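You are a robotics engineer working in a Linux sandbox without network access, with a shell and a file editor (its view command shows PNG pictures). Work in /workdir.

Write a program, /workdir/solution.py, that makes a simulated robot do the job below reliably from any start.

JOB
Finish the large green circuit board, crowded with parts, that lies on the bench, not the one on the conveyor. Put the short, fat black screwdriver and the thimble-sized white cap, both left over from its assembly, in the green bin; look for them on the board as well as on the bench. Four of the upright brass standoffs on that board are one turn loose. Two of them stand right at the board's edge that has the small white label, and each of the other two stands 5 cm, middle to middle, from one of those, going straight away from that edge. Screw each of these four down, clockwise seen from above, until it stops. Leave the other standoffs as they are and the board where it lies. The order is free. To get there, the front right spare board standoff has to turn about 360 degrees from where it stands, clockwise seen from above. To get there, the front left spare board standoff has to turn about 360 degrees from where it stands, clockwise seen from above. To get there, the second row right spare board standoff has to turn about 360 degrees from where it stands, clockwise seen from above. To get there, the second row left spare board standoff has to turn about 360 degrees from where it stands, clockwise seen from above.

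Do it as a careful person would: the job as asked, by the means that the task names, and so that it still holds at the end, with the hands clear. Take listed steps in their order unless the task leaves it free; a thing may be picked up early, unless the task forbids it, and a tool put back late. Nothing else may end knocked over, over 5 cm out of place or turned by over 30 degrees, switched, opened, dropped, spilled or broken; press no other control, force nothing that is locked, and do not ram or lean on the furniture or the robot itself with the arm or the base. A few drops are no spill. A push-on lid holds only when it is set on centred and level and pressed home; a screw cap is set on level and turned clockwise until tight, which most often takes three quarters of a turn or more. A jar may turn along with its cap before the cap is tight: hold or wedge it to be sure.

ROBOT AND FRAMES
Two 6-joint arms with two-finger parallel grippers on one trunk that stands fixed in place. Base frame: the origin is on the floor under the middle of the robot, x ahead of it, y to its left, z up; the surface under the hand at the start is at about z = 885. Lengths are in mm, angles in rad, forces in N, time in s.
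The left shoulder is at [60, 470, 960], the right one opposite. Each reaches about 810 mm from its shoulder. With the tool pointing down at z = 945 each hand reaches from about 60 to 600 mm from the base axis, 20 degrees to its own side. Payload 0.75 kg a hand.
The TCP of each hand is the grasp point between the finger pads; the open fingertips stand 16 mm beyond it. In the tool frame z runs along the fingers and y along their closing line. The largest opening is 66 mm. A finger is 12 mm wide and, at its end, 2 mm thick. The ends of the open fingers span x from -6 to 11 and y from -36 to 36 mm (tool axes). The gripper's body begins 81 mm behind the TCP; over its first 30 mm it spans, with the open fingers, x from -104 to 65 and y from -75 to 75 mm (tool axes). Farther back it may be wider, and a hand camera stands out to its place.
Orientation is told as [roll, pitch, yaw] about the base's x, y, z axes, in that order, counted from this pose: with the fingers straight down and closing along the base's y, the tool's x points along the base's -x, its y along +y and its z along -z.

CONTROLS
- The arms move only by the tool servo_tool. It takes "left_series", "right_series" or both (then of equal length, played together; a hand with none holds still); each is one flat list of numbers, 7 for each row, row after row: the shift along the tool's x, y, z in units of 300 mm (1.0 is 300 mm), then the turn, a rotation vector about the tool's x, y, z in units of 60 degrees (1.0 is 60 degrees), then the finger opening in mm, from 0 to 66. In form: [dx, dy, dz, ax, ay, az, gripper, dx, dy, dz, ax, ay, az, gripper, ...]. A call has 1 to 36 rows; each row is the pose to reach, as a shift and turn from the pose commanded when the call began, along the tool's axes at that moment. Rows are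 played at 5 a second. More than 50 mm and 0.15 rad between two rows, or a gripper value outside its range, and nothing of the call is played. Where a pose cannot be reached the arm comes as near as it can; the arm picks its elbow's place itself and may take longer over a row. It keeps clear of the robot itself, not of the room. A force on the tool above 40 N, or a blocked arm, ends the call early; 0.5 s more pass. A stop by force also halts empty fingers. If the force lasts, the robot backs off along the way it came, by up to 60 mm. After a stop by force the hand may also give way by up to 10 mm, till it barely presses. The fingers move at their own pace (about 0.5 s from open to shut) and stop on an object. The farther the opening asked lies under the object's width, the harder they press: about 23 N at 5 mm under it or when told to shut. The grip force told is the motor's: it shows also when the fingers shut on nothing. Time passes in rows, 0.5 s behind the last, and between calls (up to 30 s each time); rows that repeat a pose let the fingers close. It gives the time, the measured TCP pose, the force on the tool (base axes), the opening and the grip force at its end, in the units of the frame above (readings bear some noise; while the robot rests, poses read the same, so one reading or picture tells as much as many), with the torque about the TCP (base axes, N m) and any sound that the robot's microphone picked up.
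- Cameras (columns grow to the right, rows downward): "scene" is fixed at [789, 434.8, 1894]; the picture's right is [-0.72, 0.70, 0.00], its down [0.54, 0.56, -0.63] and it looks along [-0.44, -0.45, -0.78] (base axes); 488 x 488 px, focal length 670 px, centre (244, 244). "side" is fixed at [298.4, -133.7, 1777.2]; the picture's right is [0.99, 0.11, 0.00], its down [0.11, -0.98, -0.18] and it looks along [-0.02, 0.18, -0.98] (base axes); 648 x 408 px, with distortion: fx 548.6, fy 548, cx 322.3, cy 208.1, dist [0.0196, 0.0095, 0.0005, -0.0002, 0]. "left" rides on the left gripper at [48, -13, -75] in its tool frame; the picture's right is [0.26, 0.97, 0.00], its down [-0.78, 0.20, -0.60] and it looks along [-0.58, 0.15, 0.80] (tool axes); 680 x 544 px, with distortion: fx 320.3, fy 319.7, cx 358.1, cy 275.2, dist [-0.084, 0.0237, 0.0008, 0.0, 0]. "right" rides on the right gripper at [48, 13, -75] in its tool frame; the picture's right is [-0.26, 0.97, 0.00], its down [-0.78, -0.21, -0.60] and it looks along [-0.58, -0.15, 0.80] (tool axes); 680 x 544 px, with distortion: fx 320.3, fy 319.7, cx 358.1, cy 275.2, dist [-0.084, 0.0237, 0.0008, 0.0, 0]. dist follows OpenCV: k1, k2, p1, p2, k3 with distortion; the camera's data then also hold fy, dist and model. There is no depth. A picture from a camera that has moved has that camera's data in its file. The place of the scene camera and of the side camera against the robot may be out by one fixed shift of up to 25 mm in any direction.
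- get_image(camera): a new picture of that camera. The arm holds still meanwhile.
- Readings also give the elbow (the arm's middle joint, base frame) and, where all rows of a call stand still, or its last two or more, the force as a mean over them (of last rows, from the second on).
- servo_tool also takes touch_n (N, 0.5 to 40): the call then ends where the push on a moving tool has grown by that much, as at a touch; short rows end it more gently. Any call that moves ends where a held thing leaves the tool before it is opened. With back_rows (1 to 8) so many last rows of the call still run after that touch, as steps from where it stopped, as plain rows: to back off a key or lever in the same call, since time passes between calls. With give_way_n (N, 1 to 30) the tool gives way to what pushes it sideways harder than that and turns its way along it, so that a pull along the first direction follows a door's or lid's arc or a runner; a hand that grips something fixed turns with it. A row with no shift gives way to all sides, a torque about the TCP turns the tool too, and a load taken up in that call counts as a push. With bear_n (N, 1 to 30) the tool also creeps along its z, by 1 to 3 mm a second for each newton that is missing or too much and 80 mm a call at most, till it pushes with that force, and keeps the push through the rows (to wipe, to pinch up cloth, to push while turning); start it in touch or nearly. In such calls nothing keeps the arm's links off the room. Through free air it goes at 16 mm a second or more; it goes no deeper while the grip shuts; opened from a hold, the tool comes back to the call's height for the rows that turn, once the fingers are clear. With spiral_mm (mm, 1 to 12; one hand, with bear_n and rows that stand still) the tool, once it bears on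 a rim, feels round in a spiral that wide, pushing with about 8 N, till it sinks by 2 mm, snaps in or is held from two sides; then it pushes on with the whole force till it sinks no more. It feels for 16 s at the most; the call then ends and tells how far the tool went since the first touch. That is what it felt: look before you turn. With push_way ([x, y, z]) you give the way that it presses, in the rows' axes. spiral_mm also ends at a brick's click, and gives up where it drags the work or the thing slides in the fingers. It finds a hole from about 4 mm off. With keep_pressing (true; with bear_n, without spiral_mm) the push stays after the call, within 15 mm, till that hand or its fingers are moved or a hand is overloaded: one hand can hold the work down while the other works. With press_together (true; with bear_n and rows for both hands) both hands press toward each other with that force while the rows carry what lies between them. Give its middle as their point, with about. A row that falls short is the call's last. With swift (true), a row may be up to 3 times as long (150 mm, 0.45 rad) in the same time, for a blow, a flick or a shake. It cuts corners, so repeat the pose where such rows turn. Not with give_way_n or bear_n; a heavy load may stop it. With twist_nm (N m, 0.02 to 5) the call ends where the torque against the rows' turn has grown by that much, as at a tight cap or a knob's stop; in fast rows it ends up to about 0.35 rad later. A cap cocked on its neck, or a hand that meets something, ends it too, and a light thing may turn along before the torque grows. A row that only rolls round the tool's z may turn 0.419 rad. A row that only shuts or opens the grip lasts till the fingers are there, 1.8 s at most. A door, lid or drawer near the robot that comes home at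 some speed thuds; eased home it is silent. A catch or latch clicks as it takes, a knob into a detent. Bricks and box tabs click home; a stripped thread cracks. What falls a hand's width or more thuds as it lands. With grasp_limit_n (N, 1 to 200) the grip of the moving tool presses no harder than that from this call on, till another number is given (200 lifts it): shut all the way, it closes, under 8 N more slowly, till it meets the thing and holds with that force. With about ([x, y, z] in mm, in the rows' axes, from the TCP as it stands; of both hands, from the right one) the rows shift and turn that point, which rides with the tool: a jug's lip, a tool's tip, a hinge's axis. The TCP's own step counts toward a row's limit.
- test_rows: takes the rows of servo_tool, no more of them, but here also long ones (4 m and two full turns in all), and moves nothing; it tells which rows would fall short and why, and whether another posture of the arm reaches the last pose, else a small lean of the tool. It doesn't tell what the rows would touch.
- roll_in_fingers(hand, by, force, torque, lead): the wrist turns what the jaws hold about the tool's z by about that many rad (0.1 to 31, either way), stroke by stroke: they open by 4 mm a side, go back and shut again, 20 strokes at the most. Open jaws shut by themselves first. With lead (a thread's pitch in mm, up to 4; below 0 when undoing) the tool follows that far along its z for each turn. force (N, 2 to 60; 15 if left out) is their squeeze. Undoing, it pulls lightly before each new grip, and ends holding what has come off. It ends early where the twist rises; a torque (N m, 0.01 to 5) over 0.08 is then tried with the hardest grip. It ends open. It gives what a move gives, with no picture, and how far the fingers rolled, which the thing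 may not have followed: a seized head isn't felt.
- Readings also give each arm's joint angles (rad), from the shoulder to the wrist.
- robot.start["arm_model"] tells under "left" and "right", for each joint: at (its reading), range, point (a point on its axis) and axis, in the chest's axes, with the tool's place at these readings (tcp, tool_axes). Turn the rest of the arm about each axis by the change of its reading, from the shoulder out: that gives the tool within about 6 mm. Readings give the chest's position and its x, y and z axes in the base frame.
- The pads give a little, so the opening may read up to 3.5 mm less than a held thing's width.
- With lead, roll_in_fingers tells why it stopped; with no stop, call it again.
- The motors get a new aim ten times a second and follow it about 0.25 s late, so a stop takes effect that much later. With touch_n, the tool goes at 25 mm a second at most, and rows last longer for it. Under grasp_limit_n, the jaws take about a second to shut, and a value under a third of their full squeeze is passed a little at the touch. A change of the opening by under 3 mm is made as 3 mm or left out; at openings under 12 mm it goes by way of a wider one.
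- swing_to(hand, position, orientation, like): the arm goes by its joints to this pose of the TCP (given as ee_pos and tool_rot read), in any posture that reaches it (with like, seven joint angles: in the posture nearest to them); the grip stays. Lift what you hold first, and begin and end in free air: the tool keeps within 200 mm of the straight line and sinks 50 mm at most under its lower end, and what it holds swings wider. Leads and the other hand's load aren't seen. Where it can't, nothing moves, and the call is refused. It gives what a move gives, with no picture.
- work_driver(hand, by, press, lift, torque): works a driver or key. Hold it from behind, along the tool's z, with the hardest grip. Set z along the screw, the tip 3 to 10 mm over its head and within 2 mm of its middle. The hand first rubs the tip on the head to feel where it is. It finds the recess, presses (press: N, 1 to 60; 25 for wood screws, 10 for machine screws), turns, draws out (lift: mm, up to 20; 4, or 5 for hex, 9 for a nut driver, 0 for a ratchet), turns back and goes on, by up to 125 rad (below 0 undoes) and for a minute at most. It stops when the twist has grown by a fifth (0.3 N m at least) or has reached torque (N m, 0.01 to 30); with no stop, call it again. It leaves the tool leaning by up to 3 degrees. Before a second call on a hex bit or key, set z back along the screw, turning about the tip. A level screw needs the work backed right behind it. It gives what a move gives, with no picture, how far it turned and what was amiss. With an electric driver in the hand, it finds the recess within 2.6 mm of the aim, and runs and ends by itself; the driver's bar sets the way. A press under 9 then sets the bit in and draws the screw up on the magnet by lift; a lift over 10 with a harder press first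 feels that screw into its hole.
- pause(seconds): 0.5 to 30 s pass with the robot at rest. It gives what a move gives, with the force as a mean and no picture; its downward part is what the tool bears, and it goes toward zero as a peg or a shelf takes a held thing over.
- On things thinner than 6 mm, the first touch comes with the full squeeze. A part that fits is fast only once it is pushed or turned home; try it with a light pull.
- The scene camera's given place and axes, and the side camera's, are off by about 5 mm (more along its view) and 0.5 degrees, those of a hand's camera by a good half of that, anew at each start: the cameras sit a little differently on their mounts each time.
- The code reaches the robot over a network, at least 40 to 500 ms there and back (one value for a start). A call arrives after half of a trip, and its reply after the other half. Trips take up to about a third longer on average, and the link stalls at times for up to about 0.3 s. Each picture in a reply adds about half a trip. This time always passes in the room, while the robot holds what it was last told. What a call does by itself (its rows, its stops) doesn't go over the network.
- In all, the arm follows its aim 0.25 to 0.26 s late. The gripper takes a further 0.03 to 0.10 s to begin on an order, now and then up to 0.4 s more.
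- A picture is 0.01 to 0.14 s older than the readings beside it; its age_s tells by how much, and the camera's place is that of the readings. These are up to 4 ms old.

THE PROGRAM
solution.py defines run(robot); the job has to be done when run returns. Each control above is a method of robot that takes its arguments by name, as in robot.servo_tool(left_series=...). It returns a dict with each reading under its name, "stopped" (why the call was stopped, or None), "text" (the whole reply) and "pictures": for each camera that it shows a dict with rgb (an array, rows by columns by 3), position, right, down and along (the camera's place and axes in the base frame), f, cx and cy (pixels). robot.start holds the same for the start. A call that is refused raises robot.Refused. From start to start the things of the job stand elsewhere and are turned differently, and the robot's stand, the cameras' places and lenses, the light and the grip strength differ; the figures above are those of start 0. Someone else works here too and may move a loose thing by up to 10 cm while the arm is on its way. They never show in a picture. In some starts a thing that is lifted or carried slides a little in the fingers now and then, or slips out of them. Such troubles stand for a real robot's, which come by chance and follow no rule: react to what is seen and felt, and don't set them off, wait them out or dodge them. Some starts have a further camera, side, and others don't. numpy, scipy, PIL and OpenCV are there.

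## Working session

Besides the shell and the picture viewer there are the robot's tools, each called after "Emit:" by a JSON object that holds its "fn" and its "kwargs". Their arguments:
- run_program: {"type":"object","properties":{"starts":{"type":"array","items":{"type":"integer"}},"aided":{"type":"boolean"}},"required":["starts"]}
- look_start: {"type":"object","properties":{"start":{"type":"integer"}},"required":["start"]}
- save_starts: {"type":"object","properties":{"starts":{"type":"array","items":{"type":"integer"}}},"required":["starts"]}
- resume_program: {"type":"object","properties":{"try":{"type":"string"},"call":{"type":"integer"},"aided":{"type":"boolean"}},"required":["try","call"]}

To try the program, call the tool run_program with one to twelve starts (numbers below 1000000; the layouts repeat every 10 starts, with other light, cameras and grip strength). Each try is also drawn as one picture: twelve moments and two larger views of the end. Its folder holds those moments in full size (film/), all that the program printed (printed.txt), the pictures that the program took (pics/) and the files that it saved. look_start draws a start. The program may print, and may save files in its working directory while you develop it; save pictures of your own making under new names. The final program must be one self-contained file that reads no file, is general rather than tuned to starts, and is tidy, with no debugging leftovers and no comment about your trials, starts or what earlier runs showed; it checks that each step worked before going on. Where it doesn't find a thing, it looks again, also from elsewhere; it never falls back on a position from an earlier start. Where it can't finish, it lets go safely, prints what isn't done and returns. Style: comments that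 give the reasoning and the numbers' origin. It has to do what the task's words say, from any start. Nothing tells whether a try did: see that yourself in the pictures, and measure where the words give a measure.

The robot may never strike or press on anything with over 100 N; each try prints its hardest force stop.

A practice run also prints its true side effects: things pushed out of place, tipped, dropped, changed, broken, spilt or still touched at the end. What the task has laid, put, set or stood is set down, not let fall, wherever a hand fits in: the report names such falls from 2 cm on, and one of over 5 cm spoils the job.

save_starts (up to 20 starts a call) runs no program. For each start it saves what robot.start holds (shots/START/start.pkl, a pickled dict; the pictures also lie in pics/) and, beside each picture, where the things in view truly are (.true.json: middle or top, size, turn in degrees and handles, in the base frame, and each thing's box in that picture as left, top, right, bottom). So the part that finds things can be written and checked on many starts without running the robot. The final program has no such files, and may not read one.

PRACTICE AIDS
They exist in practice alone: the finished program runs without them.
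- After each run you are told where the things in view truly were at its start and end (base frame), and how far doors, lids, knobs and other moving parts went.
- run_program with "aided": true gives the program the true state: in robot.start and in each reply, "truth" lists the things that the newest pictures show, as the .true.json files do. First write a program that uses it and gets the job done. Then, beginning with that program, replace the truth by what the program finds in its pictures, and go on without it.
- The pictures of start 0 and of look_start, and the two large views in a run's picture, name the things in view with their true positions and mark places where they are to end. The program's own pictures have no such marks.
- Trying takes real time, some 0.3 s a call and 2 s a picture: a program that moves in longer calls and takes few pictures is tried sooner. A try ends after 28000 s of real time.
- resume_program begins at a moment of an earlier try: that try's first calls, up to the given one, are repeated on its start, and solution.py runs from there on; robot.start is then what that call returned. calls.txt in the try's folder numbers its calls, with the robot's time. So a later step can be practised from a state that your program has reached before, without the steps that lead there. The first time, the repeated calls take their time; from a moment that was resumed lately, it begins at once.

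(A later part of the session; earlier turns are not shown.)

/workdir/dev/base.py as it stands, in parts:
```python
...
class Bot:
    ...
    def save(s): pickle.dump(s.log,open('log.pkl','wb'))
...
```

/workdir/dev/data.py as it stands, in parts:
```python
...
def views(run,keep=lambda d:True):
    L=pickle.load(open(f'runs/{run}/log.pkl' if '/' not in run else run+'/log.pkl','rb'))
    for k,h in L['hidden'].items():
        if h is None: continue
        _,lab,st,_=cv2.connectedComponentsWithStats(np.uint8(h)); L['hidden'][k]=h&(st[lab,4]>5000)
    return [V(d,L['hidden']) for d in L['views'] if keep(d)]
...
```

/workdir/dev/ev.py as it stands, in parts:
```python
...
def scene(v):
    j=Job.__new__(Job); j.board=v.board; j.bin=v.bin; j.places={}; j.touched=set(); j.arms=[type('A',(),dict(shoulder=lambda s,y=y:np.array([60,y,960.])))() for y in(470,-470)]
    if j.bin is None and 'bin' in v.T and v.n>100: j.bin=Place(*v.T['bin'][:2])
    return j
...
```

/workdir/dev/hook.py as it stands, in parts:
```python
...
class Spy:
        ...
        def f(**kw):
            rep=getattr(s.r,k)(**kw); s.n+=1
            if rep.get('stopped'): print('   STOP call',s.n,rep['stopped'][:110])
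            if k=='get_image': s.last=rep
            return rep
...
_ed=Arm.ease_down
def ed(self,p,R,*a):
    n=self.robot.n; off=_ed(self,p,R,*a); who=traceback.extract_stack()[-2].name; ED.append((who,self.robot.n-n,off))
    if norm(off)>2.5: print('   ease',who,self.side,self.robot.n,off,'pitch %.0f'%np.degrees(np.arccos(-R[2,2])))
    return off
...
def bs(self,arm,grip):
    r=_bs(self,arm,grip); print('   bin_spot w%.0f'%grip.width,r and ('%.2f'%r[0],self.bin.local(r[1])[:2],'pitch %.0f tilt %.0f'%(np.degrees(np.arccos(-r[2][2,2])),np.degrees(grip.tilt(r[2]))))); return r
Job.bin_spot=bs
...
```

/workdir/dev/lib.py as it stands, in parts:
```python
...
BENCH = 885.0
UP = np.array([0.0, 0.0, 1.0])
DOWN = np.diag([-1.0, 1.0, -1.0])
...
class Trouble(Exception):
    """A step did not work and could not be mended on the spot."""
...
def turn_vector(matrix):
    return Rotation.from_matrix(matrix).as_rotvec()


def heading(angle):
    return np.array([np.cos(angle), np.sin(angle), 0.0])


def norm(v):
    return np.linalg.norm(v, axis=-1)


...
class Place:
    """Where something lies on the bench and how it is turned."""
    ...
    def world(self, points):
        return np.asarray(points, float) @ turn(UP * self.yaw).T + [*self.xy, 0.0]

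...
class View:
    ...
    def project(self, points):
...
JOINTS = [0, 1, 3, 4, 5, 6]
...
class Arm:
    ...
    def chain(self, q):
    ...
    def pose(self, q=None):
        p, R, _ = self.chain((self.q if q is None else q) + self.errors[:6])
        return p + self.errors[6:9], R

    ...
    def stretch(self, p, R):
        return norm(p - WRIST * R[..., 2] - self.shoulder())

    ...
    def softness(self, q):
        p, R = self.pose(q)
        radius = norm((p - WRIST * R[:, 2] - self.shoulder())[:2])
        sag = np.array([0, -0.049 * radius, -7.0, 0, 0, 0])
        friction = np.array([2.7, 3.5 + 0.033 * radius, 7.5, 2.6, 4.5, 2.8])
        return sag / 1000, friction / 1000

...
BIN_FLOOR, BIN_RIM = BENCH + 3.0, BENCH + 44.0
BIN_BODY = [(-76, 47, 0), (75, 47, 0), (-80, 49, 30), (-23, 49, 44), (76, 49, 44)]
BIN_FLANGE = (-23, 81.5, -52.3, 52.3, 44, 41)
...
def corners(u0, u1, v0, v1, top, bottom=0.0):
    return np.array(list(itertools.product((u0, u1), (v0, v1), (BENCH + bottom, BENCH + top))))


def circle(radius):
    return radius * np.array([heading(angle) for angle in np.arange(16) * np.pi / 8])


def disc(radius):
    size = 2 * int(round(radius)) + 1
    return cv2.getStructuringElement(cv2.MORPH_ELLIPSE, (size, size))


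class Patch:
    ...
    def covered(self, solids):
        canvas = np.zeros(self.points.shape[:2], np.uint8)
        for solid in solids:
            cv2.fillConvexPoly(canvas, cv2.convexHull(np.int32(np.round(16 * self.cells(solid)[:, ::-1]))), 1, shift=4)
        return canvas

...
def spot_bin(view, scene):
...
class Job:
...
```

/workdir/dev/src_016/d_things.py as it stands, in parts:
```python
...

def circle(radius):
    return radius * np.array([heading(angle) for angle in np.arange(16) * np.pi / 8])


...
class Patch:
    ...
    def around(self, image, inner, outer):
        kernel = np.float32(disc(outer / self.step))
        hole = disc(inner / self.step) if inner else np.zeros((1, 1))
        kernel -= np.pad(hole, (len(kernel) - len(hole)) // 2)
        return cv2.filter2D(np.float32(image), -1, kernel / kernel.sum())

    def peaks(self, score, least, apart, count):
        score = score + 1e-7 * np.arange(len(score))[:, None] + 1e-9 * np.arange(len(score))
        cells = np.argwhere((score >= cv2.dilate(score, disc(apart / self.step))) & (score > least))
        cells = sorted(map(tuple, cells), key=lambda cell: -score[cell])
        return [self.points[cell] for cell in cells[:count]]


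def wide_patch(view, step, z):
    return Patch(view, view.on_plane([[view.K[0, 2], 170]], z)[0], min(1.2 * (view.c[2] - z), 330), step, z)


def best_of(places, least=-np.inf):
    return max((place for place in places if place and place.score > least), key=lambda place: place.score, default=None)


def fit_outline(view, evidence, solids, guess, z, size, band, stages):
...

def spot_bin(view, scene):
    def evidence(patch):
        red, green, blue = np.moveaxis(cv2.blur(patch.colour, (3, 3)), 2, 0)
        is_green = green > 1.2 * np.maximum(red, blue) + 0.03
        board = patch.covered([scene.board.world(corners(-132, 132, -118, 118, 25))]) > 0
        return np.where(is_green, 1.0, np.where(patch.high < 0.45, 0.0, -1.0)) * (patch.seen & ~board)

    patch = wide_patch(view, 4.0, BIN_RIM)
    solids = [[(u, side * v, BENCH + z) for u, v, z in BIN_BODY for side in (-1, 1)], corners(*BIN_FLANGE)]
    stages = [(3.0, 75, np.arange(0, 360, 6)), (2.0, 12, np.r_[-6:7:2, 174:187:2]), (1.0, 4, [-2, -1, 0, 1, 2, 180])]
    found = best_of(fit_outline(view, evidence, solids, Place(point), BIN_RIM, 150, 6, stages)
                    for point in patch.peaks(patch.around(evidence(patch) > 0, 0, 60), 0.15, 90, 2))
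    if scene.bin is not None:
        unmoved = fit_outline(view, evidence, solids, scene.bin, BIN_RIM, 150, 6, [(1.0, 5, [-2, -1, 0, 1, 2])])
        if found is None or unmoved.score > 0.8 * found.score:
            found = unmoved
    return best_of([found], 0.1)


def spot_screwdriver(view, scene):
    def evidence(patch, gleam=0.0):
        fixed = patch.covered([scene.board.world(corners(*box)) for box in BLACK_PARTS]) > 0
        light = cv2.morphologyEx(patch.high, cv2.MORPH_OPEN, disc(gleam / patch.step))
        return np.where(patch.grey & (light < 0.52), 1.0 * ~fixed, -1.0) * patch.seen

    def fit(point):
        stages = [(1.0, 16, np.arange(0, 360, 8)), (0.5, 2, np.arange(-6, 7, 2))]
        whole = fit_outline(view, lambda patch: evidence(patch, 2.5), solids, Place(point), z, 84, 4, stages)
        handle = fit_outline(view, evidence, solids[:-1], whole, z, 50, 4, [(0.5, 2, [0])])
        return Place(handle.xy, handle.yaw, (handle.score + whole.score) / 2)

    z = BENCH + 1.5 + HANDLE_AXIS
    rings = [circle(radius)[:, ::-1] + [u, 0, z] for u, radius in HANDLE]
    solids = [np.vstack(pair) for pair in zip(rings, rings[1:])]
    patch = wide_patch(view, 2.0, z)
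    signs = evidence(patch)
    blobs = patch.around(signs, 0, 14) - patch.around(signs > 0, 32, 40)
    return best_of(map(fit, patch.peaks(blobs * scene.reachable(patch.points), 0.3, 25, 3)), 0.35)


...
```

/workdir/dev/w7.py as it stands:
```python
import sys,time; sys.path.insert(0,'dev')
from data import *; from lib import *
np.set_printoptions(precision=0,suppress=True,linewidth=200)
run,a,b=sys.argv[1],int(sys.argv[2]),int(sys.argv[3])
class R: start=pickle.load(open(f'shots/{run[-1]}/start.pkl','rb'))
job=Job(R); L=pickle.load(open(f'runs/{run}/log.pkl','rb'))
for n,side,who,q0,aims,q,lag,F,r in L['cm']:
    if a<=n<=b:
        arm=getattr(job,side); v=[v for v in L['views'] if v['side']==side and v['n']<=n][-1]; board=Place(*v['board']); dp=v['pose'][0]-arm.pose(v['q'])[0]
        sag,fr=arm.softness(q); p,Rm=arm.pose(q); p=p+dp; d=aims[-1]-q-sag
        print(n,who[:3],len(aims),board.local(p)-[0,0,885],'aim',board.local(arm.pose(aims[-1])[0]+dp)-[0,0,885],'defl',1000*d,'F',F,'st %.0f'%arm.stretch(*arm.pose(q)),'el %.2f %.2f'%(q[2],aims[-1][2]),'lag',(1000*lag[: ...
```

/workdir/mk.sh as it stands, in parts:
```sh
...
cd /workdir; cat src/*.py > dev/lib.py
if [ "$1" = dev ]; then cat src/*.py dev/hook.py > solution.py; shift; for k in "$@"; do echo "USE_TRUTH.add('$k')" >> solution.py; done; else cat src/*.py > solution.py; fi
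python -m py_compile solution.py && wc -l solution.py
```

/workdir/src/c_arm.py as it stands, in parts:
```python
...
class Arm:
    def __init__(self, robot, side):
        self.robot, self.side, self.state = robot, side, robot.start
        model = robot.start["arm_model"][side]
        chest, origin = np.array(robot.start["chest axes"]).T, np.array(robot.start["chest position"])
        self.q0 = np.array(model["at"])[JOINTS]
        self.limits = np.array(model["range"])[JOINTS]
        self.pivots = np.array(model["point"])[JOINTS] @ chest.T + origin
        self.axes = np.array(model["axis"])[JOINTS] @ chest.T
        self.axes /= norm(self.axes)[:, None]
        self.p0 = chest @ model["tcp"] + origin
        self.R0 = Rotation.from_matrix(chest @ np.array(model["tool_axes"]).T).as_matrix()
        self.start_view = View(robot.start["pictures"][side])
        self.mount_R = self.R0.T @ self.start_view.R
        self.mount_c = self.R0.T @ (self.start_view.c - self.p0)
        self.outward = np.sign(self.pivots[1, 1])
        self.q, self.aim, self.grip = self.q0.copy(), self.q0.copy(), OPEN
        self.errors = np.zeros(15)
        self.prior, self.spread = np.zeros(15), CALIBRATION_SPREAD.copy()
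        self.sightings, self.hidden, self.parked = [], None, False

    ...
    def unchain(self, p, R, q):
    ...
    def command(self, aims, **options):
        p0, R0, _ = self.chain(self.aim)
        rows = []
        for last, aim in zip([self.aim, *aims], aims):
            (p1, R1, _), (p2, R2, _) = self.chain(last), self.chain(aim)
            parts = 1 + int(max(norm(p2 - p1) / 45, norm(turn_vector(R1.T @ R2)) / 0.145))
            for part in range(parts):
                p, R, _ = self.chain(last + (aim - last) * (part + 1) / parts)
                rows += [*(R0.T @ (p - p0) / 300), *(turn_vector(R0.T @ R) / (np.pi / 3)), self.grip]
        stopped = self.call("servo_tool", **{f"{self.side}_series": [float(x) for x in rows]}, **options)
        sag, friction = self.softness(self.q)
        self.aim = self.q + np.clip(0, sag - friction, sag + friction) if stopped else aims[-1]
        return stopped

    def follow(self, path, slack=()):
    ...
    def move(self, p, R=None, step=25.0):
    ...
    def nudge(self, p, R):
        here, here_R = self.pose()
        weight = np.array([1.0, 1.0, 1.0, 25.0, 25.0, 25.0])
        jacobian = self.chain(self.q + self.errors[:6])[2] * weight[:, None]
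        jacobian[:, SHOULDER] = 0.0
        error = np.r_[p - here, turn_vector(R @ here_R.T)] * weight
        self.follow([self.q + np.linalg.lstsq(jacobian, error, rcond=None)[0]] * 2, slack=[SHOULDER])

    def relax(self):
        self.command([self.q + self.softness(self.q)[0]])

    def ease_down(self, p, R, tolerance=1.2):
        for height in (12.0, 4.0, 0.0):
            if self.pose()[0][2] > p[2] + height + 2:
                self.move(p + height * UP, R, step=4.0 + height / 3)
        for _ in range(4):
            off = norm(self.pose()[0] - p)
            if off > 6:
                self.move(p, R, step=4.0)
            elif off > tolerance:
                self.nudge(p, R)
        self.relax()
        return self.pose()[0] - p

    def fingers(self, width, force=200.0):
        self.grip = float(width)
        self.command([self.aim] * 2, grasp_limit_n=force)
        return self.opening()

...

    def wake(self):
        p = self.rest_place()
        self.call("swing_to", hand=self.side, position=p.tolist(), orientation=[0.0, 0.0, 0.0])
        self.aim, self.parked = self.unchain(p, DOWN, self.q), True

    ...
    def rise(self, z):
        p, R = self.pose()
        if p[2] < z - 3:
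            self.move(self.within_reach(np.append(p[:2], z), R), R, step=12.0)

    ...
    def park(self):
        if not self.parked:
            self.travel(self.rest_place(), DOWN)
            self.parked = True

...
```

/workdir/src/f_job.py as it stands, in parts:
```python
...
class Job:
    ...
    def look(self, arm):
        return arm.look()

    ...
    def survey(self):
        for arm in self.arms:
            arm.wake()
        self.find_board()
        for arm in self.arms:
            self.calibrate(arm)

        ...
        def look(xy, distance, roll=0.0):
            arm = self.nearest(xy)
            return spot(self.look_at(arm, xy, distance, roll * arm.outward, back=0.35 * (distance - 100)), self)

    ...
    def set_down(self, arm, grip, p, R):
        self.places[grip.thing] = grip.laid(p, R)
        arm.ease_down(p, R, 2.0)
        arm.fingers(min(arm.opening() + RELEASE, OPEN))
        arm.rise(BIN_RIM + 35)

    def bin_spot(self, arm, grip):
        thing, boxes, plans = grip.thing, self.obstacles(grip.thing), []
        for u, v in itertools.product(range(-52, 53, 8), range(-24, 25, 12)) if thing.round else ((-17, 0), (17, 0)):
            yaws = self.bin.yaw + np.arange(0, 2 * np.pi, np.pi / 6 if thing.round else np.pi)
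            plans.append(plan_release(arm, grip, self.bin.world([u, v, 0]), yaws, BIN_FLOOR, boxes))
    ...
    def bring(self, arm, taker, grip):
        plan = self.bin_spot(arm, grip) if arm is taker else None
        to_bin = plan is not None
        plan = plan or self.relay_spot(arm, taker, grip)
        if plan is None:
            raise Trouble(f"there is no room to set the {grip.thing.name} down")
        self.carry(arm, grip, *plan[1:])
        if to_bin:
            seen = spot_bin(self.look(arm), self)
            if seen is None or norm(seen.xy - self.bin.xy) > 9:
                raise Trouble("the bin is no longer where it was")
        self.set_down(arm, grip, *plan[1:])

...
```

```bash
cd /workdir; cat > dev/x9.py <<'E'
import sys,glob; sys.path.insert(0,'dev')
from data import *; from lib import *
np.set_printoptions(precision=0,suppress=True,linewidth=200)
ALL=[]
for k,d in enumerate(sorted(glob.glob(sys.argv[1]))):
    run=d[5:]
    class R: start=pickle.load(open(f'shots/{run[-1]}/start.pkl','rb'))
    job=Job(R); L=pickle.load(open(f'{d}/log.pkl','rb')); stops={'left':0,'right':0}
    for n,side,who,q0,aims,q,lag,F,r in L['cm']:
        arm=getattr(job,side)
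        if r: stops[side]+=1; continue
        if who!='follow' or stops[side]: continue
        sag,fr=arm.softness(q)
        for j in (0,1,2,3,4):
            dq=q[j]-q0[j]; way=np.sign(aims[-1][j]-aims[max(0,len(aims)-4)][j] if len(aims)>3 else dq)
            if abs(dq)>0.004 and np.sign(dq)==way: ALL.append((int(run.split('start')[1]),side=='left',n,j,way,1000*(aims[-1][j]-q[j]-sag[j]-way*fr[j]),arm.stretch(*arm.pose(q)),abs(dq),len(aims),*q))
np.save('v/lag.npy',np.array(ALL))
E
python dev/x9.py 'runs/01[2367]_start*'; python - <<'E'
import numpy as np
np.set_printoptions(precision=0,suppress=True,linewidth=220)
A=np.load('/workdir/v/lag.npy')
for s in (50,42):
    x=A[(A[:,0]==s)&(A[:,1]==0)&(A[:,3]==2)]
    print(s,' '.join('%d%s%.0f(%.0f)'%(r[2],'-+'[int(r[4]>0)]+':',r[5],r[6]) for r in x))
for j in (1,2,4):
  for w in (-1,1):
    print(j,w,end=' ')
    for a,b in ((0,400),(400,480),(480,530),(530,560),(560,600)):
        x=A[(A[:,3]==j)&(A[:,4]==w)&(A[:,6]>=a)&(A[:,6]<b),5]; print('%4d %5.1f±%3.1f'%(len(x),np.median(x),1.48*np.median(abs(x-np.median(x)))),end=' |')
    print()
E
```

```text
50 14-:-5(539) 16-:12(547) 18-:0(554) 22+:-5(526) 24-:2(570) 25+:-8(564) 27+:3(563) 28+:13(561) 29+:4(558) 32+:3(558) 33+:-3(555) 70+:-5(554) 77-:7(567) 78-:5(572) 79-:18(579) 80+:26(575) 82+:10(572) 83+:-6(568) 84+:1(567) 88+:-4(566) 89+:0(565) 109+:2(565) 130+:2(565) 131-:13(566) 135-:7(578) 136+:10(573) 138+:1(571) 139+:2(569) 140+:11(569) 141+:-8(566) 142-:5(568) 144+:-3(567) 147+:-5(566) 148+:-3(565) 149-:6(566) 152+:6(565) 163-:-4(577) 164-:9(583) 165+:8(412) 272-:5(547) 277+:9(412) 282-:15(585) 286-:21(585) 287+:-6(582) 289+:8(581) 291+:3(580) 292-:13(581) 296-:17(585) 297+:12(536) 299+:-2(519) 300+:-1(518) 304-:-12(528) 305-:4(535) 306-:2(546) 307-:2(547) 310+:6(492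) 312-:21(549) 314-:26(550) 316-:14(585) 317+:16(584) 320+:19(576) 321+:22(569) 322+:11(566) 323+:-4(564) 324-:-3(564) 325-:0(565) 329-:-10(582) 330+:1(524) 332-:1(583) 333+:-7(568) 334+:-2(567) 336+:-2(565) 339-:-3(583) 340-:1(584) 341+:9(412) 345-:4(548) 350-:-11(582) 351+:-20(581) 354+:-18(573) 355+:5(568) 356+:4(565) 357+:-5(563) 358-:16(566) 359+:6(565) 360+:7(564) 363-:-8(581) 364+:7(521) 366-:8(582) 367+:5(568) 368+:4(565) 371-:17(585) 373+:-1(409) 377-:15(553) 382-:7(584) 383+:-1(581) 386+:21(576) 387+:23(569) 388+:3(564) 389+:-0(564) 393-:19(583) 394+:4(524) 396-:-1(581) 397+:2(567) 398+:0(565) 402-:18(585) 403-:39(585) 404+:9(411) 408-:12(540) 411-:7(548) 413-:-7(583) 414+:5(582) 417+:15(575) 418+:20(568) 419+:-2(564) 421-:2(564) 422+:-5(563) 423-:6(564) 426-:-23(579) 427+:4(510) 429+:7(496) 430+:13(493) 432+:10(492) 436-:11(513) 437-:11(519) 438-:11(540) 443+:3(411)
42 14-:6(565) 16+:-8(562) 18-:-0(568) 22+:-12(522) 24-:6(567) 25+:-5(562) 27+:-16(559) 28+:-10(557) 30+:-8(556) 33+:2(554) 34+:3(552) 68+:-1(551) 69-:9(552) 76-:9(563) 77-:2(567) 78-:5(594) 79+:24(591) 81+:4(586) 82+:17(585) 83+:20(583) 84+:18(583) 87+:8(582) 88+:-2(579) 89+:-9(578) 93-:21(581) 94+:4(579) 95-:31(580) 113+:4(579) 114-:25(580) 115+:-2(578) 116-:19(579) 122+:7(579) 130+:18(579) 142-:6(589) 143-:-0(592) 144+:2(402) 267-:-4(568) 272+:4(404) 277-:78(602) 278+:52(599) 281-:24(600) 282+:-2(595) 283+:0(594) 284+:3(594) 287-:45(601) 288+:14(574) 289+:2(551) 291+:3(538) 292+:0(536) 296-:3(546) 297-:8(551) 298-:9(564) 299-:5(565) 302+:-6(512) 304-:5(566) 306-:12(570) 308-:20(596) 309+:7(589) 312+:21(583) 313+:16(575) 314+:-5(571) 315-:7(571) 316-:15(573) 318+:11(572) 321-:4(588) 322+:5(534) 324+:7(521) 325+:5(519) 326+:5(518) 329-:9(536) 330-:15(541) 331-:16(566) 336+:2(404)
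1 -1   31   0.5±2.8 | 263   0.4±3.6 | 105  -0.1±3.9 |  93  -0.7±4.0 | 135  -2.0±5.0 |
1 1   32   0.3±3.3 | 183   0.4±2.8 | 198  -0.1±3.0 | 232  -1.4±3.8 | 300  -2.4±4.6 |
2 -1   16   2.1±4.4 | 148   0.9±4.3 | 164   1.3±4.9 | 217   1.4±6.8 | 318   1.0±9.3 |
2 1   75  -1.0±3.3 | 364  -0.2±3.9 | 227  -1.0±5.3 | 175  -0.7±6.5 | 315  -0.1±8.2 |
4 -1   65   0.2±4.0 | 284   0.6±3.8 | 241   1.3±4.8 | 237   0.8±5.3 | 366  -0.4±5.6 |
4 1   23  -2.5±2.3 | 230  -0.6±3.8 | 152  -1.0±4.0 | 157  -1.2±4.6 | 231  -1.7±5.5 |
```

```bash
cd /workdir; cat > dev/x10.py <<'E'
import sys,glob; sys.path.insert(0,'dev')
from data import *; from lib import *
np.set_printoptions(precision=2,suppress=True,linewidth=200)
rows=[]
for d in sorted(glob.glob('runs/017_start*')):
    run=d[5:]
    class R: start=pickle.load(open(f'shots/{run[-1]}/start.pkl','rb'))
    job=Job(R); L=pickle.load(open(f'{d}/log.pkl','rb')); C={c[0]:c for c in L['cm']}
    for v in L['views']:
        c=C.get(v['n']-1)
        if c and c[1]==v['side'] and c[2]!='follow':
            arm=getattr(job,c[1]); (p,Ra,_),(p2,Rb,_)=arm.chain(c[5]),arm.chain(v['q']); rows.append(np.r_[p2-p,1000*turn_vector(Rb@Ra.T),1000*(v['q']-c[5])])
rows=np.array(rows); print(len(rows),'camera vs reading sd',rows.std(0))
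# joint readings vs pose readings
for d in sorted(glob.glob('runs/004_start*'))[:4]:
    s=d.split('start')[-1]
    class R: start=pickle.load(open(f'shots/{s}/start.pkl','rb'))
    job=Job(R); rows=[]
    for tag,cam,rep in pickle.load(open(d+'/log.pkl','rb')):
        if cam not in('left','right') or tag=='start': continue
        arm=getattr(job,cam); st=rep['state']
        if f'{cam}_joint angles' not in st: continue
        q=np.array(st[f'{cam}_joint angles'])[JOINTS]; p,Ra,_=arm.chain(q)
        Rr=Rotation.from_euler('xyz',st[f'{cam}_tool_rot']).as_matrix()@DOWN
        v=View(rep['pictures'][cam]); Rc=v.R@arm.mount_R.T; pc=v.c-Rc@arm.mount_c
        rows.append(np.r_[st[f'{cam}_ee_pos']-p,1000*turn_vector(Rr@Ra.T),pc-p,1000*turn_vector(Rc@Ra.T)])
    rows=np.array(rows); print(s,len(rows),'reading-FK',rows[:,:6].std(0),'camera-FK',rows[:,6:].std(0))
E
python dev/x10.py
```

```text
131 camera vs reading sd [0.65 0.56 0.19 1.   1.2  1.35 1.53 2.   3.02 1.02 1.65 2.16]
1 16 reading-FK [0.24 0.38 0.31 0.96 0.61 0.93] camera-FK [0.3  0.41 0.33 1.2  0.91 0.93]
14 16 reading-FK [0.17 0.22 0.34 1.02 0.83 0.84] camera-FK [0.27 0.52 0.98 3.13 2.35 0.72]
16 16 reading-FK [0.31 0.2  0.35 1.1  0.97 1.13] camera-FK [0.38 0.29 0.38 1.08 0.74 0.91]
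2 16 reading-FK [0.22 0.23 0.33 1.12 0.72 0.9 ] camera-FK [0.25 0.27 0.4  0.95 0.9  0.57]
```

```bash
cd /workdir; python dev/w7.py 017_start55 154 166 | cut -c1-135; python - <<'E'
import pickle,numpy as np
np.set_printoptions(precision=1,suppress=True,linewidth=200)
L=pickle.load(open('runs/017_start55/log.pkl','rb'))
for i,v in enumerate(L['views']):
    if 'sight_standoff' in v['why'] and v['n']<260: print(v['n'],v['why'][-2],v['pose'][0],v['board'][0],'%.3f'%v['board'][1], v['truth']['front right']['centre'][:2],v['truth']['second row right']['centre'][:2],v['truth']['spare circuit board']['yaw'])
E
grep -n "" runs/017_start55/calls.txt | sed -n 160,164p | cut -c1-250
```

```text
154 rol 8 [ -66. -104.   46.] aim [ -65. -106.   58.] defl [ 1.  0.  6.  1. -3.  8.] F [-2.  2. -3.] st 532 el 1.20 1.20 lag [0. 0. 0. 
156 fol 3 [ -65. -104.   46.] aim [ -66. -106.   56.] defl [ 6.  1. 13. -4. -9. 11.] F [ 0.  0. -0.] st 532 el 1.20 1.20 lag [0. 0. 0. 
157 fol 3 [ -65. -105.   46.] aim [ -67. -106.   55.] defl [ 7.  1. 18. -5. -9.  9.] F [ 5. -6.  4.] st 532 el 1.20 1.21 lag [0. 0. 0. 
158 fol 3 [ -65. -105.   46.] aim [ -67. -106.   54.] defl [  7.   0.  20.  -7. -10.  10.] F [ 4. -6.  3.] st 532 el 1.20 1.21 lag [0. 
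159 fol 3 [ -66. -105.   44.] aim [ -67. -106.   54.] defl [ 1.  0. 13.  2. -6.  2.] F [ 6. -7.  2.] st 531 el 1.21 1.21 lag [0. 0. 0. 
160 rel 1 [ -65. -106.   46.] aim [ -65. -107.   58.] defl [ 0. -1.  9. -0. -8.  1.] F [-7. 11. -5.] st 532 el 1.20 1.20 lag [0. 0. 0. 
161 fin 2 [ -65. -106.   46.] aim [ -65. -107.   58.] defl [ 1. -1. 10. -0. -9.  1.] F [-4.  6.  1.] st 532 el 1.20 1.20 lag [0. 0. 0. 
162 rol 4 [ -66. -107.   45.] aim [ -65. -107.   58.] defl [-2. -0.  5.  1.  3. -4.] F [ 5. -8.  3.] st 531 el 1.20 1.20 lag [0. 0. 0. 
163 rel 1 [ -65. -108.   46.] aim [ -64. -109.   59.] defl [ 0.  0.  3.  0. -0.  1.] F [-2.  3. -7.] st 532 el 1.20 1.19 lag [0. 0. 0. 
164 fin 2 [ -65. -108.   47.] aim [ -64. -109.   59.] defl [ 0.  0.  4.  0. -2.  1.] F [ 2. -3. -5.] st 532 el 1.20 1.19 lag [0. 0. 0. 
165 fol 4 [ -65. -109.   91.] aim [ -64. -109.  106.] defl [-1. -1. -2.  2.  3.  1.] F [ 0. -0. -8.] st 544 el 1.11 1.10 lag [0. 0. 0. 
166 fol 8 [ -63. -105.  100.] aim [ -62. -106.   97.] defl [-0. 37. -6. -1.  5.  5.] F [-3.  4.  2.] st 549 el 1.07 1.06 lag [0. 0. 0. 
33 straddle [273.2  73.  944.5] [393.1 177. ] -0.031 [261.0, 42.0] [314.0, 44.0] -90.0
38 straddle [271.7  74.5 927.7] [392.4 176.5] -0.029 [261.0, 42.0] [314.0, 44.0] -90.0
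81 angle [272.3  73.8 930.9] [391.7 176.7] -0.026 [261.0, 44.0] [314.0, 45.0] -90.0
91 angle [271.5  72.8 929.3] [392.  178.4] -0.020 [261.0, 43.0] [314.0, 45.0] -90.0
101 straddle [325.4  74.8 945. ] [391.4 178.2] -0.021 [261.0, 43.0] [314.0, 45.0] -90.0
106 straddle [324.   74.6 931.5] [391.4 177.5] -0.021 [261.0, 43.0] [314.0, 45.0] -90.0
155 angle [325.3  75.1 931.1] [391.3 177.7] -0.021 [260.0, 46.0] [313.0, 47.0] -90.0
177 straddle [325.4  75.3 946.3] [391.7 179.1] -0.021 [261.0, 51.0] [314.0, 52.0] -91.0
182 straddle [326.2  81.2 930.3] [392.3 184.1] -0.021 [261.0, 51.0] [314.0, 52.0] -91.0
183 angle [326.2  81.1 930.4] [392.4 184.3] -0.021 [261.0, 51.0] [314.0, 52.0] -91.0
191 angle [326.2  80.  931.9] [392.4 184.2] -0.021 [262.0, 51.0] [315.0, 52.0] -91.0
201 straddle [278.5 234.9 946.1] [392.8 184. ] -0.021 [262.0, 51.0] [315.0, 52.0] -91.0
239 straddle [283.5 235.7 944.9] [396.2 183.8] -0.049 [262.0, 51.0] [315.0, 52.0] -91.0
246 straddle [283.9 236.5 928.7] [396.7 183.5] -0.046 [262.0, 51.0] [315.0, 52.0] -91.0
160:160 247.2 s servo_tool
161:161 248.6 s servo_tool
162:162 250.7 s servo_tool
163:163 251.5 s servo_tool
164:164 252.7 s servo_tool
```

```bash
cd /workdir; cat > dev/x11.py <<'E'
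import sys,glob; sys.path.insert(0,'dev')
from data import *; from lib import *
np.set_printoptions(precision=2,suppress=True,linewidth=200)
ALL=[]
for k,d in enumerate(sorted(glob.glob(sys.argv[1]))):
    run=d[5:]
    class R: start=pickle.load(open(f'shots/{run[-1]}/start.pkl','rb'))
    job=Job(R); L=pickle.load(open(f'{d}/log.pkl','rb')); stops={'left':0,'right':0}
    for n,side,who,q0,aims,q,lag,F,r in L['cm']:
        arm=getattr(job,side)
        if r: stops[side]+=1; continue
        if stops[side]: continue
        sag,fr=arm.softness(q); tau=arm.chain(q)[2][:3].T@F/1000
        for j in (0,1,2,4):
            dq=q[j]-q0[j]; way=np.sign(aims[-1][j]-aims[max(0,len(aims)-4)][j] if len(aims)>3 else dq)
            mv=way if who=='follow' and abs(dq)>0.004 and np.sign(dq)==way else 0
            ALL.append((k*2+(side=='left'),j,mv,1000*(aims[-1][j]-q[j]-sag[j]),tau[j],arm.stretch(*arm.pose(q)),who=='relax',1000*dq))
A=np.array(ALL); np.save('v/tau.npy',A)
sd=lambda x:1.48*np.median(abs(x-np.median(x)))
for j in (0,1,2,4):
    for lo,hi in ((0,520),(520,600)):
        B=A[(A[:,1]==j)&(A[:,5]>lo)&(A[:,5]<hi)]
        print(j,lo,end=' ')
        for w in(-1,1): x=B[B[:,2]==w]; print('defl %5.1f±%3.1f tau %5.2f±%4.2f |'%(np.median(x[:,3]),sd(x[:,3]),np.median(x[:,4]),sd(x[:,4])),end=' ')
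        x=B[B[:,6]==1]; print('relax dq ±%.1f tau %.2f±%.2f corr(dq,tau) %.2f'%(np.std(x[:,7]),np.median(x[:,4]),sd(x[:,4]),np.corrcoef(x[:,7],x[:,4])[0,1]),'all corr %.2f'%np.corrcoef(B[:,3],B[:,4])[0,1])
E
python dev/x11.py 'runs/01[67]_start*'
```

```text
0 0 defl  -2.8±3.9 tau  0.26±0.21 | defl   2.0±2.6 tau -0.30±0.22 | relax dq ±0.6 tau -0.04±0.27 corr(dq,tau) -0.19 all corr -0.23
0 520 defl  -2.5±2.2 tau  0.34±0.30 | defl   2.3±1.7 tau -0.22±0.33 | relax dq ±0.7 tau -0.06±0.34 corr(dq,tau) -0.03 all corr -0.28
1 0 defl -14.5±6.0 tau  0.90±1.86 | defl  17.8±2.9 tau -2.24±1.07 | relax dq ±0.6 tau 1.09±1.10 corr(dq,tau) 0.15 all corr -0.57
1 520 defl -20.9±5.7 tau  1.54±3.79 | defl  18.9±4.2 tau  1.63±2.93 | relax dq ±1.1 tau 0.54±2.47 corr(dq,tau) 0.06 all corr -0.08
2 0 defl  -6.2±4.7 tau  2.80±1.27 | defl   6.7±4.4 tau -2.75±0.86 | relax dq ±1.2 tau 0.69±2.27 corr(dq,tau) -0.29 all corr -0.56
2 520 defl  -6.9±8.5 tau  5.53±2.33 | defl   6.6±7.1 tau -3.58±2.30 | relax dq ±4.1 tau 0.39±4.14 corr(dq,tau) -0.43 all corr -0.45
4 0 defl  -3.2±4.1 tau -0.49±0.40 | defl   3.8±3.8 tau -0.14±2.31 | relax dq ±2.0 tau 0.06±1.20 corr(dq,tau) 0.50 all corr -0.06
4 520 defl  -4.0±5.5 tau -1.12±2.97 | defl   3.5±5.3 tau  2.17±3.28 | relax dq ±4.0 tau -0.07±2.61 corr(dq,tau) 0.50 all corr 0.22
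```

```bash
cd /workdir; cat > dev/x12.py <<'E'
import sys,glob; sys.path.insert(0,'dev')
from data import *; from lib import *
np.set_printoptions(precision=1,suppress=True,linewidth=200)
ims=[]
for d in sorted(glob.glob('runs/01[67]_start*')):
  out=d[5:]
  for v in views(d,lambda d:'bring' in d['why']):
    class S: board=v.board; bin=v.bin
    r=spot_bin(v,S); out+=' | %s'%(r and '%s %.2f'%(r.xy-v.bin.xy,r.score))+' true %s'%(v.T['bin'][0]-v.bin.xy)
    if d.endswith('50'):
        im=np.ascontiguousarray(v.rgb.astype(np.uint8))
        for pl,c in ((v.bin,(255,0,0)),(r,(0,0,255))):
            if pl:
                for p in v.project(pl.world([(u,s*w,BENCH+z) for u,w,z in BIN_BODY for s in(-1,1)])): cv2.circle(im,tuple(np.int32(p)),5,c,-1)
        ims.append(cv2.resize(im,None,fx=.7,fy=.7))
  print(out)
cv2.imwrite('v/a.png',np.hstack([ims[1],ims[2],ims[-1]])[...,::-1])
E
python dev/x12.py
```

```text
016_start40 | [2. 1.] 0.28 true [0.1 1.3] | [0. 0.] 0.47 true [1.1 2.2]
016_start41 | [1. 1.] 0.24 true [0.7 0.5] | [1. 2.] 0.24 true [0.7 0.5]
016_start42 | [ 1. -1.] 0.29 true [-1.1  0.1] | [1. 0.] 0.25 true [-1.1  0.1]
016_start43 | [ 0. -1.] 0.32 true [2.3 0.9] | [0. 1.] 0.40 true [2.3 0.9]
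016_start44 | [-3. -1.] 0.21 true [-1.   0.2] | [-2.  1.] 0.25 true [-1.   0.2]
016_start45 | [0. 1.] 0.26 true [ 0.1 -1.5] | [ 1. -1.] 0.29 true [ 0.1 -0.8]
017_start46 | [-1. -1.] 0.39 true [ 2.6 -0.3] | [0. 0.] 0.44 true [3.6 0.7]
017_start47 | [1. 0.] 0.30 true [-0.2  3.8] | [0. 1.] 0.21 true [-1.2  3.8]
017_start48 | [ 1. -1.] 0.35 true [0.4 0.5] | [ 0. -1.] 0.38 true [ 0.5 -0.5]
017_start49 | [0. 0.] 0.41 true [ 1.  -0.3] | [ 0. -1.] 0.46 true [2.7 1.2]
017_start50 | [1. 0.] 0.23 true [1.8 1. ] | [  4.  -23.6] 0.24 true [2.8 1. ] | [  2.7 -20.5] 0.24 true [-1.2  2.2] | [  2.7 -22.4] 0.24 true [-1.3  1.6] | [1. 0.] 0.23 true [-0.3  1.3]
017_start55 | [1. 0.] 0.21 true [3.3 0.4] | [0. 2.] 0.24 true [2.3 0.4]
```

View /workdir/v/a.png

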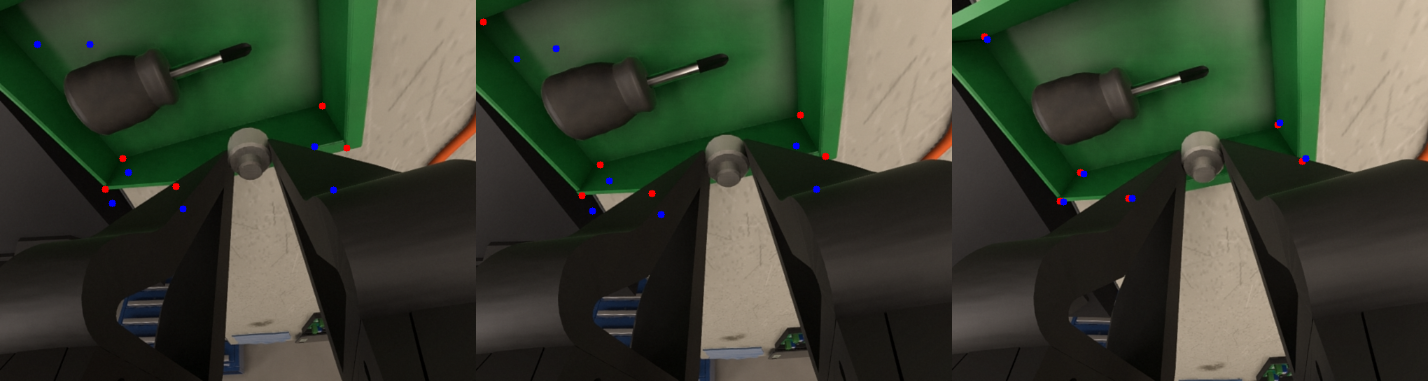

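```bash
cd /workdir; cat > dev/x13.py <<'E'
import sys,glob; sys.path.insert(0,'dev')
from data import *; from lib import *
np.set_printoptions(precision=2,suppress=True,linewidth=200)
solids = [[(u, side * v, BENCH + z) for u, v, z in BIN_BODY for side in (-1, 1)], corners(*BIN_FLANGE)]
def evidence(patch,board):
    red, green, blue = np.moveaxis(cv2.blur(patch.colour, (3, 3)), 2, 0)
    is_green = green > 1.2 * np.maximum(red, blue) + 0.03
    board = patch.covered([board.world(corners(-132, 132, -118, 118, 25))]) > 0
    return np.where(is_green, 1.0, np.where(patch.high < 0.45, 0.0, -1.0)) * (patch.seen & ~board)
def agree(patch,signs,pl):
    shape=patch.covered(map(pl.world,solids))
    out=cv2.dilate(shape,disc(14))-cv2.dilate(shape,disc(4)); inn=cv2.erode(shape,disc(4))-cv2.erode(shape,disc(14))
    wrong=((signs>0)&(out>0)).sum()+((signs<0)&(inn>0)).sum(); right=((signs<0)&(out>0)).sum()+((signs>0)&(inn>0)).sum()
    return wrong/max(wrong+right,1)
rng=np.random.default_rng(0); res={s:[] for s in (0,10,15,25,50,100)}
for d in sorted(glob.glob('runs/01[2367]_start*')):
  for v in views(d,lambda d:'bring' in d['why']):
    patch=Patch(v,v.bin.xy,220,1.0,BIN_RIM); signs=evidence(patch,v.board)
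    for s in res:
        for k in range(1 if s==0 else 4): res[s].append(agree(patch,signs,Place(v.bin.xy+s*heading(rng.uniform(0,7))[:2],v.bin.yaw)))
for s,r in res.items(): print(s,len(r),np.percentile(r,[0,5,25,50,75,95,100]))
print(np.sort(res[0])[-8:])
E
python dev/x13.py
```

```text
0 37 [0.   0.   0.   0.01 0.04 0.1  0.13]
10 148 [0.   0.03 0.09 0.15 0.21 0.27 0.33]
15 148 [0.01 0.07 0.2  0.29 0.36 0.47 0.55]
25 148 [0.02 0.14 0.32 0.43 0.49 0.59 0.68]
50 148 [0.04 0.31 0.46 0.52 0.57 0.68 0.9 ]
100 148 [0.06 0.33 0.45 0.51 0.6  0.74 1.  ]
[0.04 0.06 0.07 0.07 0.08 0.09 0.13 0.13]
```

```bash
cd /workdir; python - <<'E'
s=open('src/d_things.py').read()
old=s[s.index("def spot_bin("):s.index("def spot_screwdriver(")]
new='''def bin_evidence(patch, board):
    red, green, blue = np.moveaxis(cv2.blur(patch.colour, (3, 3)), 2, 0)
    is_green = green > 1.2 * np.maximum(red, blue) + 0.03
    on_board = patch.covered([board.world(corners(-132, 132, -118, 118, 25))]) > 0
    return np.where(is_green, 1.0, np.where(patch.high < 0.45, 0.0, -1.0)) * (patch.seen & ~on_board)


def spot_bin(view, scene):
    def evidence(patch):
        return bin_evidence(patch, scene.board)

    patch = wide_patch(view, 4.0, BIN_RIM)
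    stages = [(3.0, 75, np.arange(0, 360, 6)), (2.0, 12, np.r_[-6:7:2, 174:187:2]), (1.0, 4, [-2, -1, 0, 1, 2, 180])]
    return best_of((fit_outline(view, evidence, BIN_SOLIDS, Place(point), BIN_RIM, 150, 6, stages)
                    for point in patch.peaks(patch.around(evidence(patch) > 0, 0, 60), 0.15, 90, 2)), 0.1)


def bin_in_place(view, scene):
    patch = Patch(view, scene.bin.xy, 220, 1.0, BIN_RIM)
    shape = np.float32(patch.covered(map(scene.bin.world, BIN_SOLIDS)))
    inside = cv2.erode(shape, disc(4)) - cv2.erode(shape, disc(14))
    outside = cv2.dilate(shape, disc(14)) - cv2.dilate(shape, disc(4))
    agreement = bin_evidence(patch, scene.board) * (inside - outside)
    return np.sum(agreement < 0) < 0.2 * np.sum(agreement != 0)


'''
s=s.replace(old,new)
s=s.replace("""def circle(radius):""","""BIN_SOLIDS = [[(u, side * v, BENCH + z) for u, v, z in BIN_BODY for side in (-1, 1)], corners(*BIN_FLANGE)]


def circle(radius):""")
open('src/d_things.py','w').write(s)
s=open('src/f_job.py').read()
s=s.replace("""        if to_bin:
            seen = spot_bin(self.look(arm), self)
            if seen is None or norm(seen.xy - self.bin.xy) > 9:
                raise Trouble("the bin is no longer where it was")
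""","""        if to_bin and not bin_in_place(self.look(arm), self):
            raise Trouble("the bin is no longer where it was")
""")
s=s.replace("""            arm.rise(BIN_RIM + 35)

    def withdraw""","""            arm.rise(BIN_RIM + 35)
            if arm.adrift:
                arm.park()
                arm.anchor()

    def withdraw""")
s=s.replace("arm.wake()","arm.anchor()")
open('src/f_job.py','w').write(s)
s=open('src/c_arm.py').read()
s=s.replace("def wake(self):","def anchor(self):")
s=s.replace("self.aim, self.parked = self.unchain(p, DOWN, self.q), True","self.aim, self.parked, self.adrift = self.unchain(p, DOWN, self.q), True, False")
s=s.replace("self.sightings, self.hidden, self.parked = [], None, False","self.sightings, self.hidden, self.parked, self.adrift = [], None, False, False")
s=s.replace("""        sag, friction = self.softness(self.q)
        self.aim = self.q + np.clip(0, sag - friction, sag + friction) if stopped else aims[-1]
        return stopped
""","""        self.aim = aims[-1]
        if stopped:
            self.aim, self.adrift = self.q + 0.7 * self.softness(self.q)[0], True
        return stopped
""")
old=s[s.index("    def ease_down("):s.index("    def fingers(")]
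new='''    def ease_down(self, p, R, tolerance=1.2):
        for height in (12.0, 4.0, 0.0):
            if self.pose()[0][2] > p[2] + height + 2:
                self.move(p + height * UP, R, step=4.0 + height / 3)
        for allowed in np.linspace(tolerance, 3.5, 10):
            if norm(self.pose()[0] - p) < allowed:
                self.relax()
            off = norm(self.pose()[0] - p)
            if off < allowed:
                return
            if off > 8:
                self.move(p, R, step=4.0)
            else:
                self.nudge(p, R)
        self.relax()

'''
s=s.replace(old,new)
s=s.replace("self.follow([self.q + np.linalg.lstsq(jacobian, error, rcond=None)[0]] * 2","self.follow([self.q + 0.8 * np.linalg.lstsq(jacobian, error, rcond=None)[0]] * 2")
open('src/c_arm.py','w').write(s)
s=open('dev/hook.py').read()
s=s.replace("off=_ed(self,p,R,*a);","_ed(self,p,R,*a); off=self.pose()[0]-p;").replace("np.arccos(-r[2][2,2])","np.arccos(min(1,-r[2][2,2]))").replace("np.arccos(-R[2,2])","np.arccos(min(1,-R[2,2]))")
open('dev/hook.py','w').write(s)
E
./mk.sh dev; cat > dev/x14.py <<'E'
import sys,glob; sys.path.insert(0,'dev')
from data import *; from lib import *
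np.set_printoptions(precision=1,suppress=True,linewidth=200)
ok=[];err=[]
for d in sorted(glob.glob('runs/01[67]_start*')):
  for v in views(d,lambda d:'bring' in d['why'] or ('search' in d['why'] and 'find_bin' in d['why'])):
    class S: board=v.board; bin=v.bin
    if 'bring' in v.why: ok.append(bool(bin_in_place(v,S)))
    else:
        r=spot_bin(v,S); err.append((norm(r.xy-v.T['bin'][0]),abs((np.degrees(r.yaw-v.T['bin'][1])+180)%360-180),100*r.score) if r else (99,99,0))
err=np.array(err); print(sum(ok),len(ok),len(err)); print(np.percentile(err,[0,50,90,100],axis=0))
E
python dev/x14.py; python dev/w7.py 017_start48 255 268 | cut -c1-120; python dev/w7.py 017_start55 358 368 | cut -c1-120
```

```text
1341 solution.py
27 27 65
[[ 0.3  0.  78.9]
 [ 2.   0.5 85. ]
 [ 3.5  0.8 88.7]
 [ 4.7  1.  90.9]]
255 fol 2 [ 30. -17.  58.] aim [ 32. -16.  65.] defl [ 1. 24. -8. -1.  5.  4.] F [-8. -9.  0.] st 577 el 0.81 0.80 lag [
256 fol 4 [ 29. -18.  31.] aim [ 29. -14.  41.] defl [  4.  22. -10.   3.   1.   1.] F [-16. -17.  -2.] st 571 el 0.88 0
257 fol 3 [ 28. -16.  25.] aim [ 28. -13.  31.] defl [  3.  20.   7.   6. -10.  -5.] F [3. 2. 6.] st 570 el 0.89 0.89 la
258 fol 3 [ 31. -15.  29.] aim [ 35. -13.  52.] defl [-2.  0. -4.  5. -5. -1.] F [-10. -10.  -4.] st 571 el 0.88 0.87 la
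259 fol 3 [ 30. -17.  27.] aim [ 30. -16.  45.] defl [  1.   8. -13.  -5.  19.   2.] F [12. 12.  2.] st 568 el 0.90 0.88
260 fol 3 [ 32. -16.  30.] aim [ 33. -11.  53.] defl [ 4.  0. -5.  0. -6.  1.] F [ 1. -1. -1.] st 569 el 0.89 0.88 lag [
261 fol 3 [ 31. -16.  27.] aim [ 29. -12.  45.] defl [ 6.  0.  4. -2.  3.  5.] F [12. 11.  2.] st 568 el 0.91 0.90 lag [
262 rel 1 [ 31. -16.  27.] aim [ 33. -14.  47.] defl [-1. -0.  1.  3. -1. -3.] F [8. 8. 0.] st 568 el 0.91 0.90 lag [0. 
263 fin 2 [ 31. -16.  27.] aim [ 33. -14.  47.] defl [-0.  1. -1.  3. -2. -2.] F [-5. -4.  0.] st 568 el 0.91 0.90 lag [
264 fol 6 [ 31. -17.  86.] aim [ 32. -16. 123.] defl [ -0. -16. -17.  -3.   6.   6.] F [ 2.  3. -7.] st 582 el 0.75 0.73
265 fol 31 [ -26. -136.   83.] aim [ -84. -260.   98.] defl [ -36. -279.  372. -226.  128. 1227.] F [-1. -0. -0.] st 513
266 rel 1 [ -26. -136.   83.] aim [ -25. -135.   97.] defl [-0.  1. -1.  2.  4. -1.] F [ 3.  2. -5.] st 513 el 1.32 1.31
267 fin 2 [ -25. -136.   84.] aim [ -25. -135.   97.] defl [-0.  1.  1.  3.  5. -0.] F [ 8.  6. -2.] st 513 el 1.32 1.31
268 fol 2 [ -24. -136.   99.] aim [ -24. -135.  117.] defl [-1. -7.  1.  3. -0.  2.] F [-1. -1. -8.] st 517 el 1.29 1.29
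358 fol 3 [ 31. -18.  34.] aim [ 27. -14.  36.] defl [ 7. 27.  6.  2. -7.  5.] F [6. 6. 9.] st 577 el 0.81 0.81 lag [0. 
359 fol 3 [ 31. -17.  30.] aim [ 27. -14.  31.] defl [ 8. 28.  6. -1. -5.  0.] F [4. 3. 9.] st 577 el 0.82 0.82 lag [0. 
360 fol 3 [ 31. -17.  30.] aim [ 27. -14.  49.] defl [ 7.  2.  5. -0.  2. -4.] F [17. 19.  5.] st 576 el 0.82 0.82 lag [
361 fol 3 [ 31. -17.  30.] aim [ 26. -14.  48.] defl [ 8. -0.  8.  1.  5. -4.] F [16. 22.  4.] st 576 el 0.82 0.82 lag [
362 fol 3 [ 30. -18.  29.] aim [ 26. -15.  47.] defl [ 7.  7. -2. -5.  9. -3.] F [-3. -6. -1.] st 575 el 0.83 0.82 lag [
363 fol 3 [ 30. -17.  30.] aim [ 27. -15.  48.] defl [ 5.  3.  5.  2.  2. -4.] F [16. 19.  5.] st 574 el 0.84 0.84 lag [
364 rel 1 [ 30. -17.  30.] aim [ 32. -15.  52.] defl [ 0.  0. -1. -0.  0.  0.] F [7. 9. 1.] st 574 el 0.84 0.84 lag [0. 
365 fin 2 [ 30. -17.  30.] aim [ 32. -15.  52.] defl [-0.  1. -1.  0.  2.  2.] F [ 8. 12.  1.] st 574 el 0.84 0.84 lag [
366 fol 6 [ 29. -20.  87.] aim [ 28. -20. 130.] defl [  1. -23. -12.  -1.   6.   2.] F [6. 8. 3.] st 585 el 0.72 0.70 la
367 rel 1 [ 28. -19.  89.] aim [ 29. -20. 110.] defl [ 0. -1.  8. -1. -6.  0.] F [-2. -3. -6.] st 586 el 0.71 0.71 lag [
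368 fin 2 [ 28. -19.  90.] aim [ 29. -20. 110.] defl [ 0. -1.  9. -3. -5.  1.] F [ 1.  2. -5.] st 586 el 0.71 0.71 lag [
```

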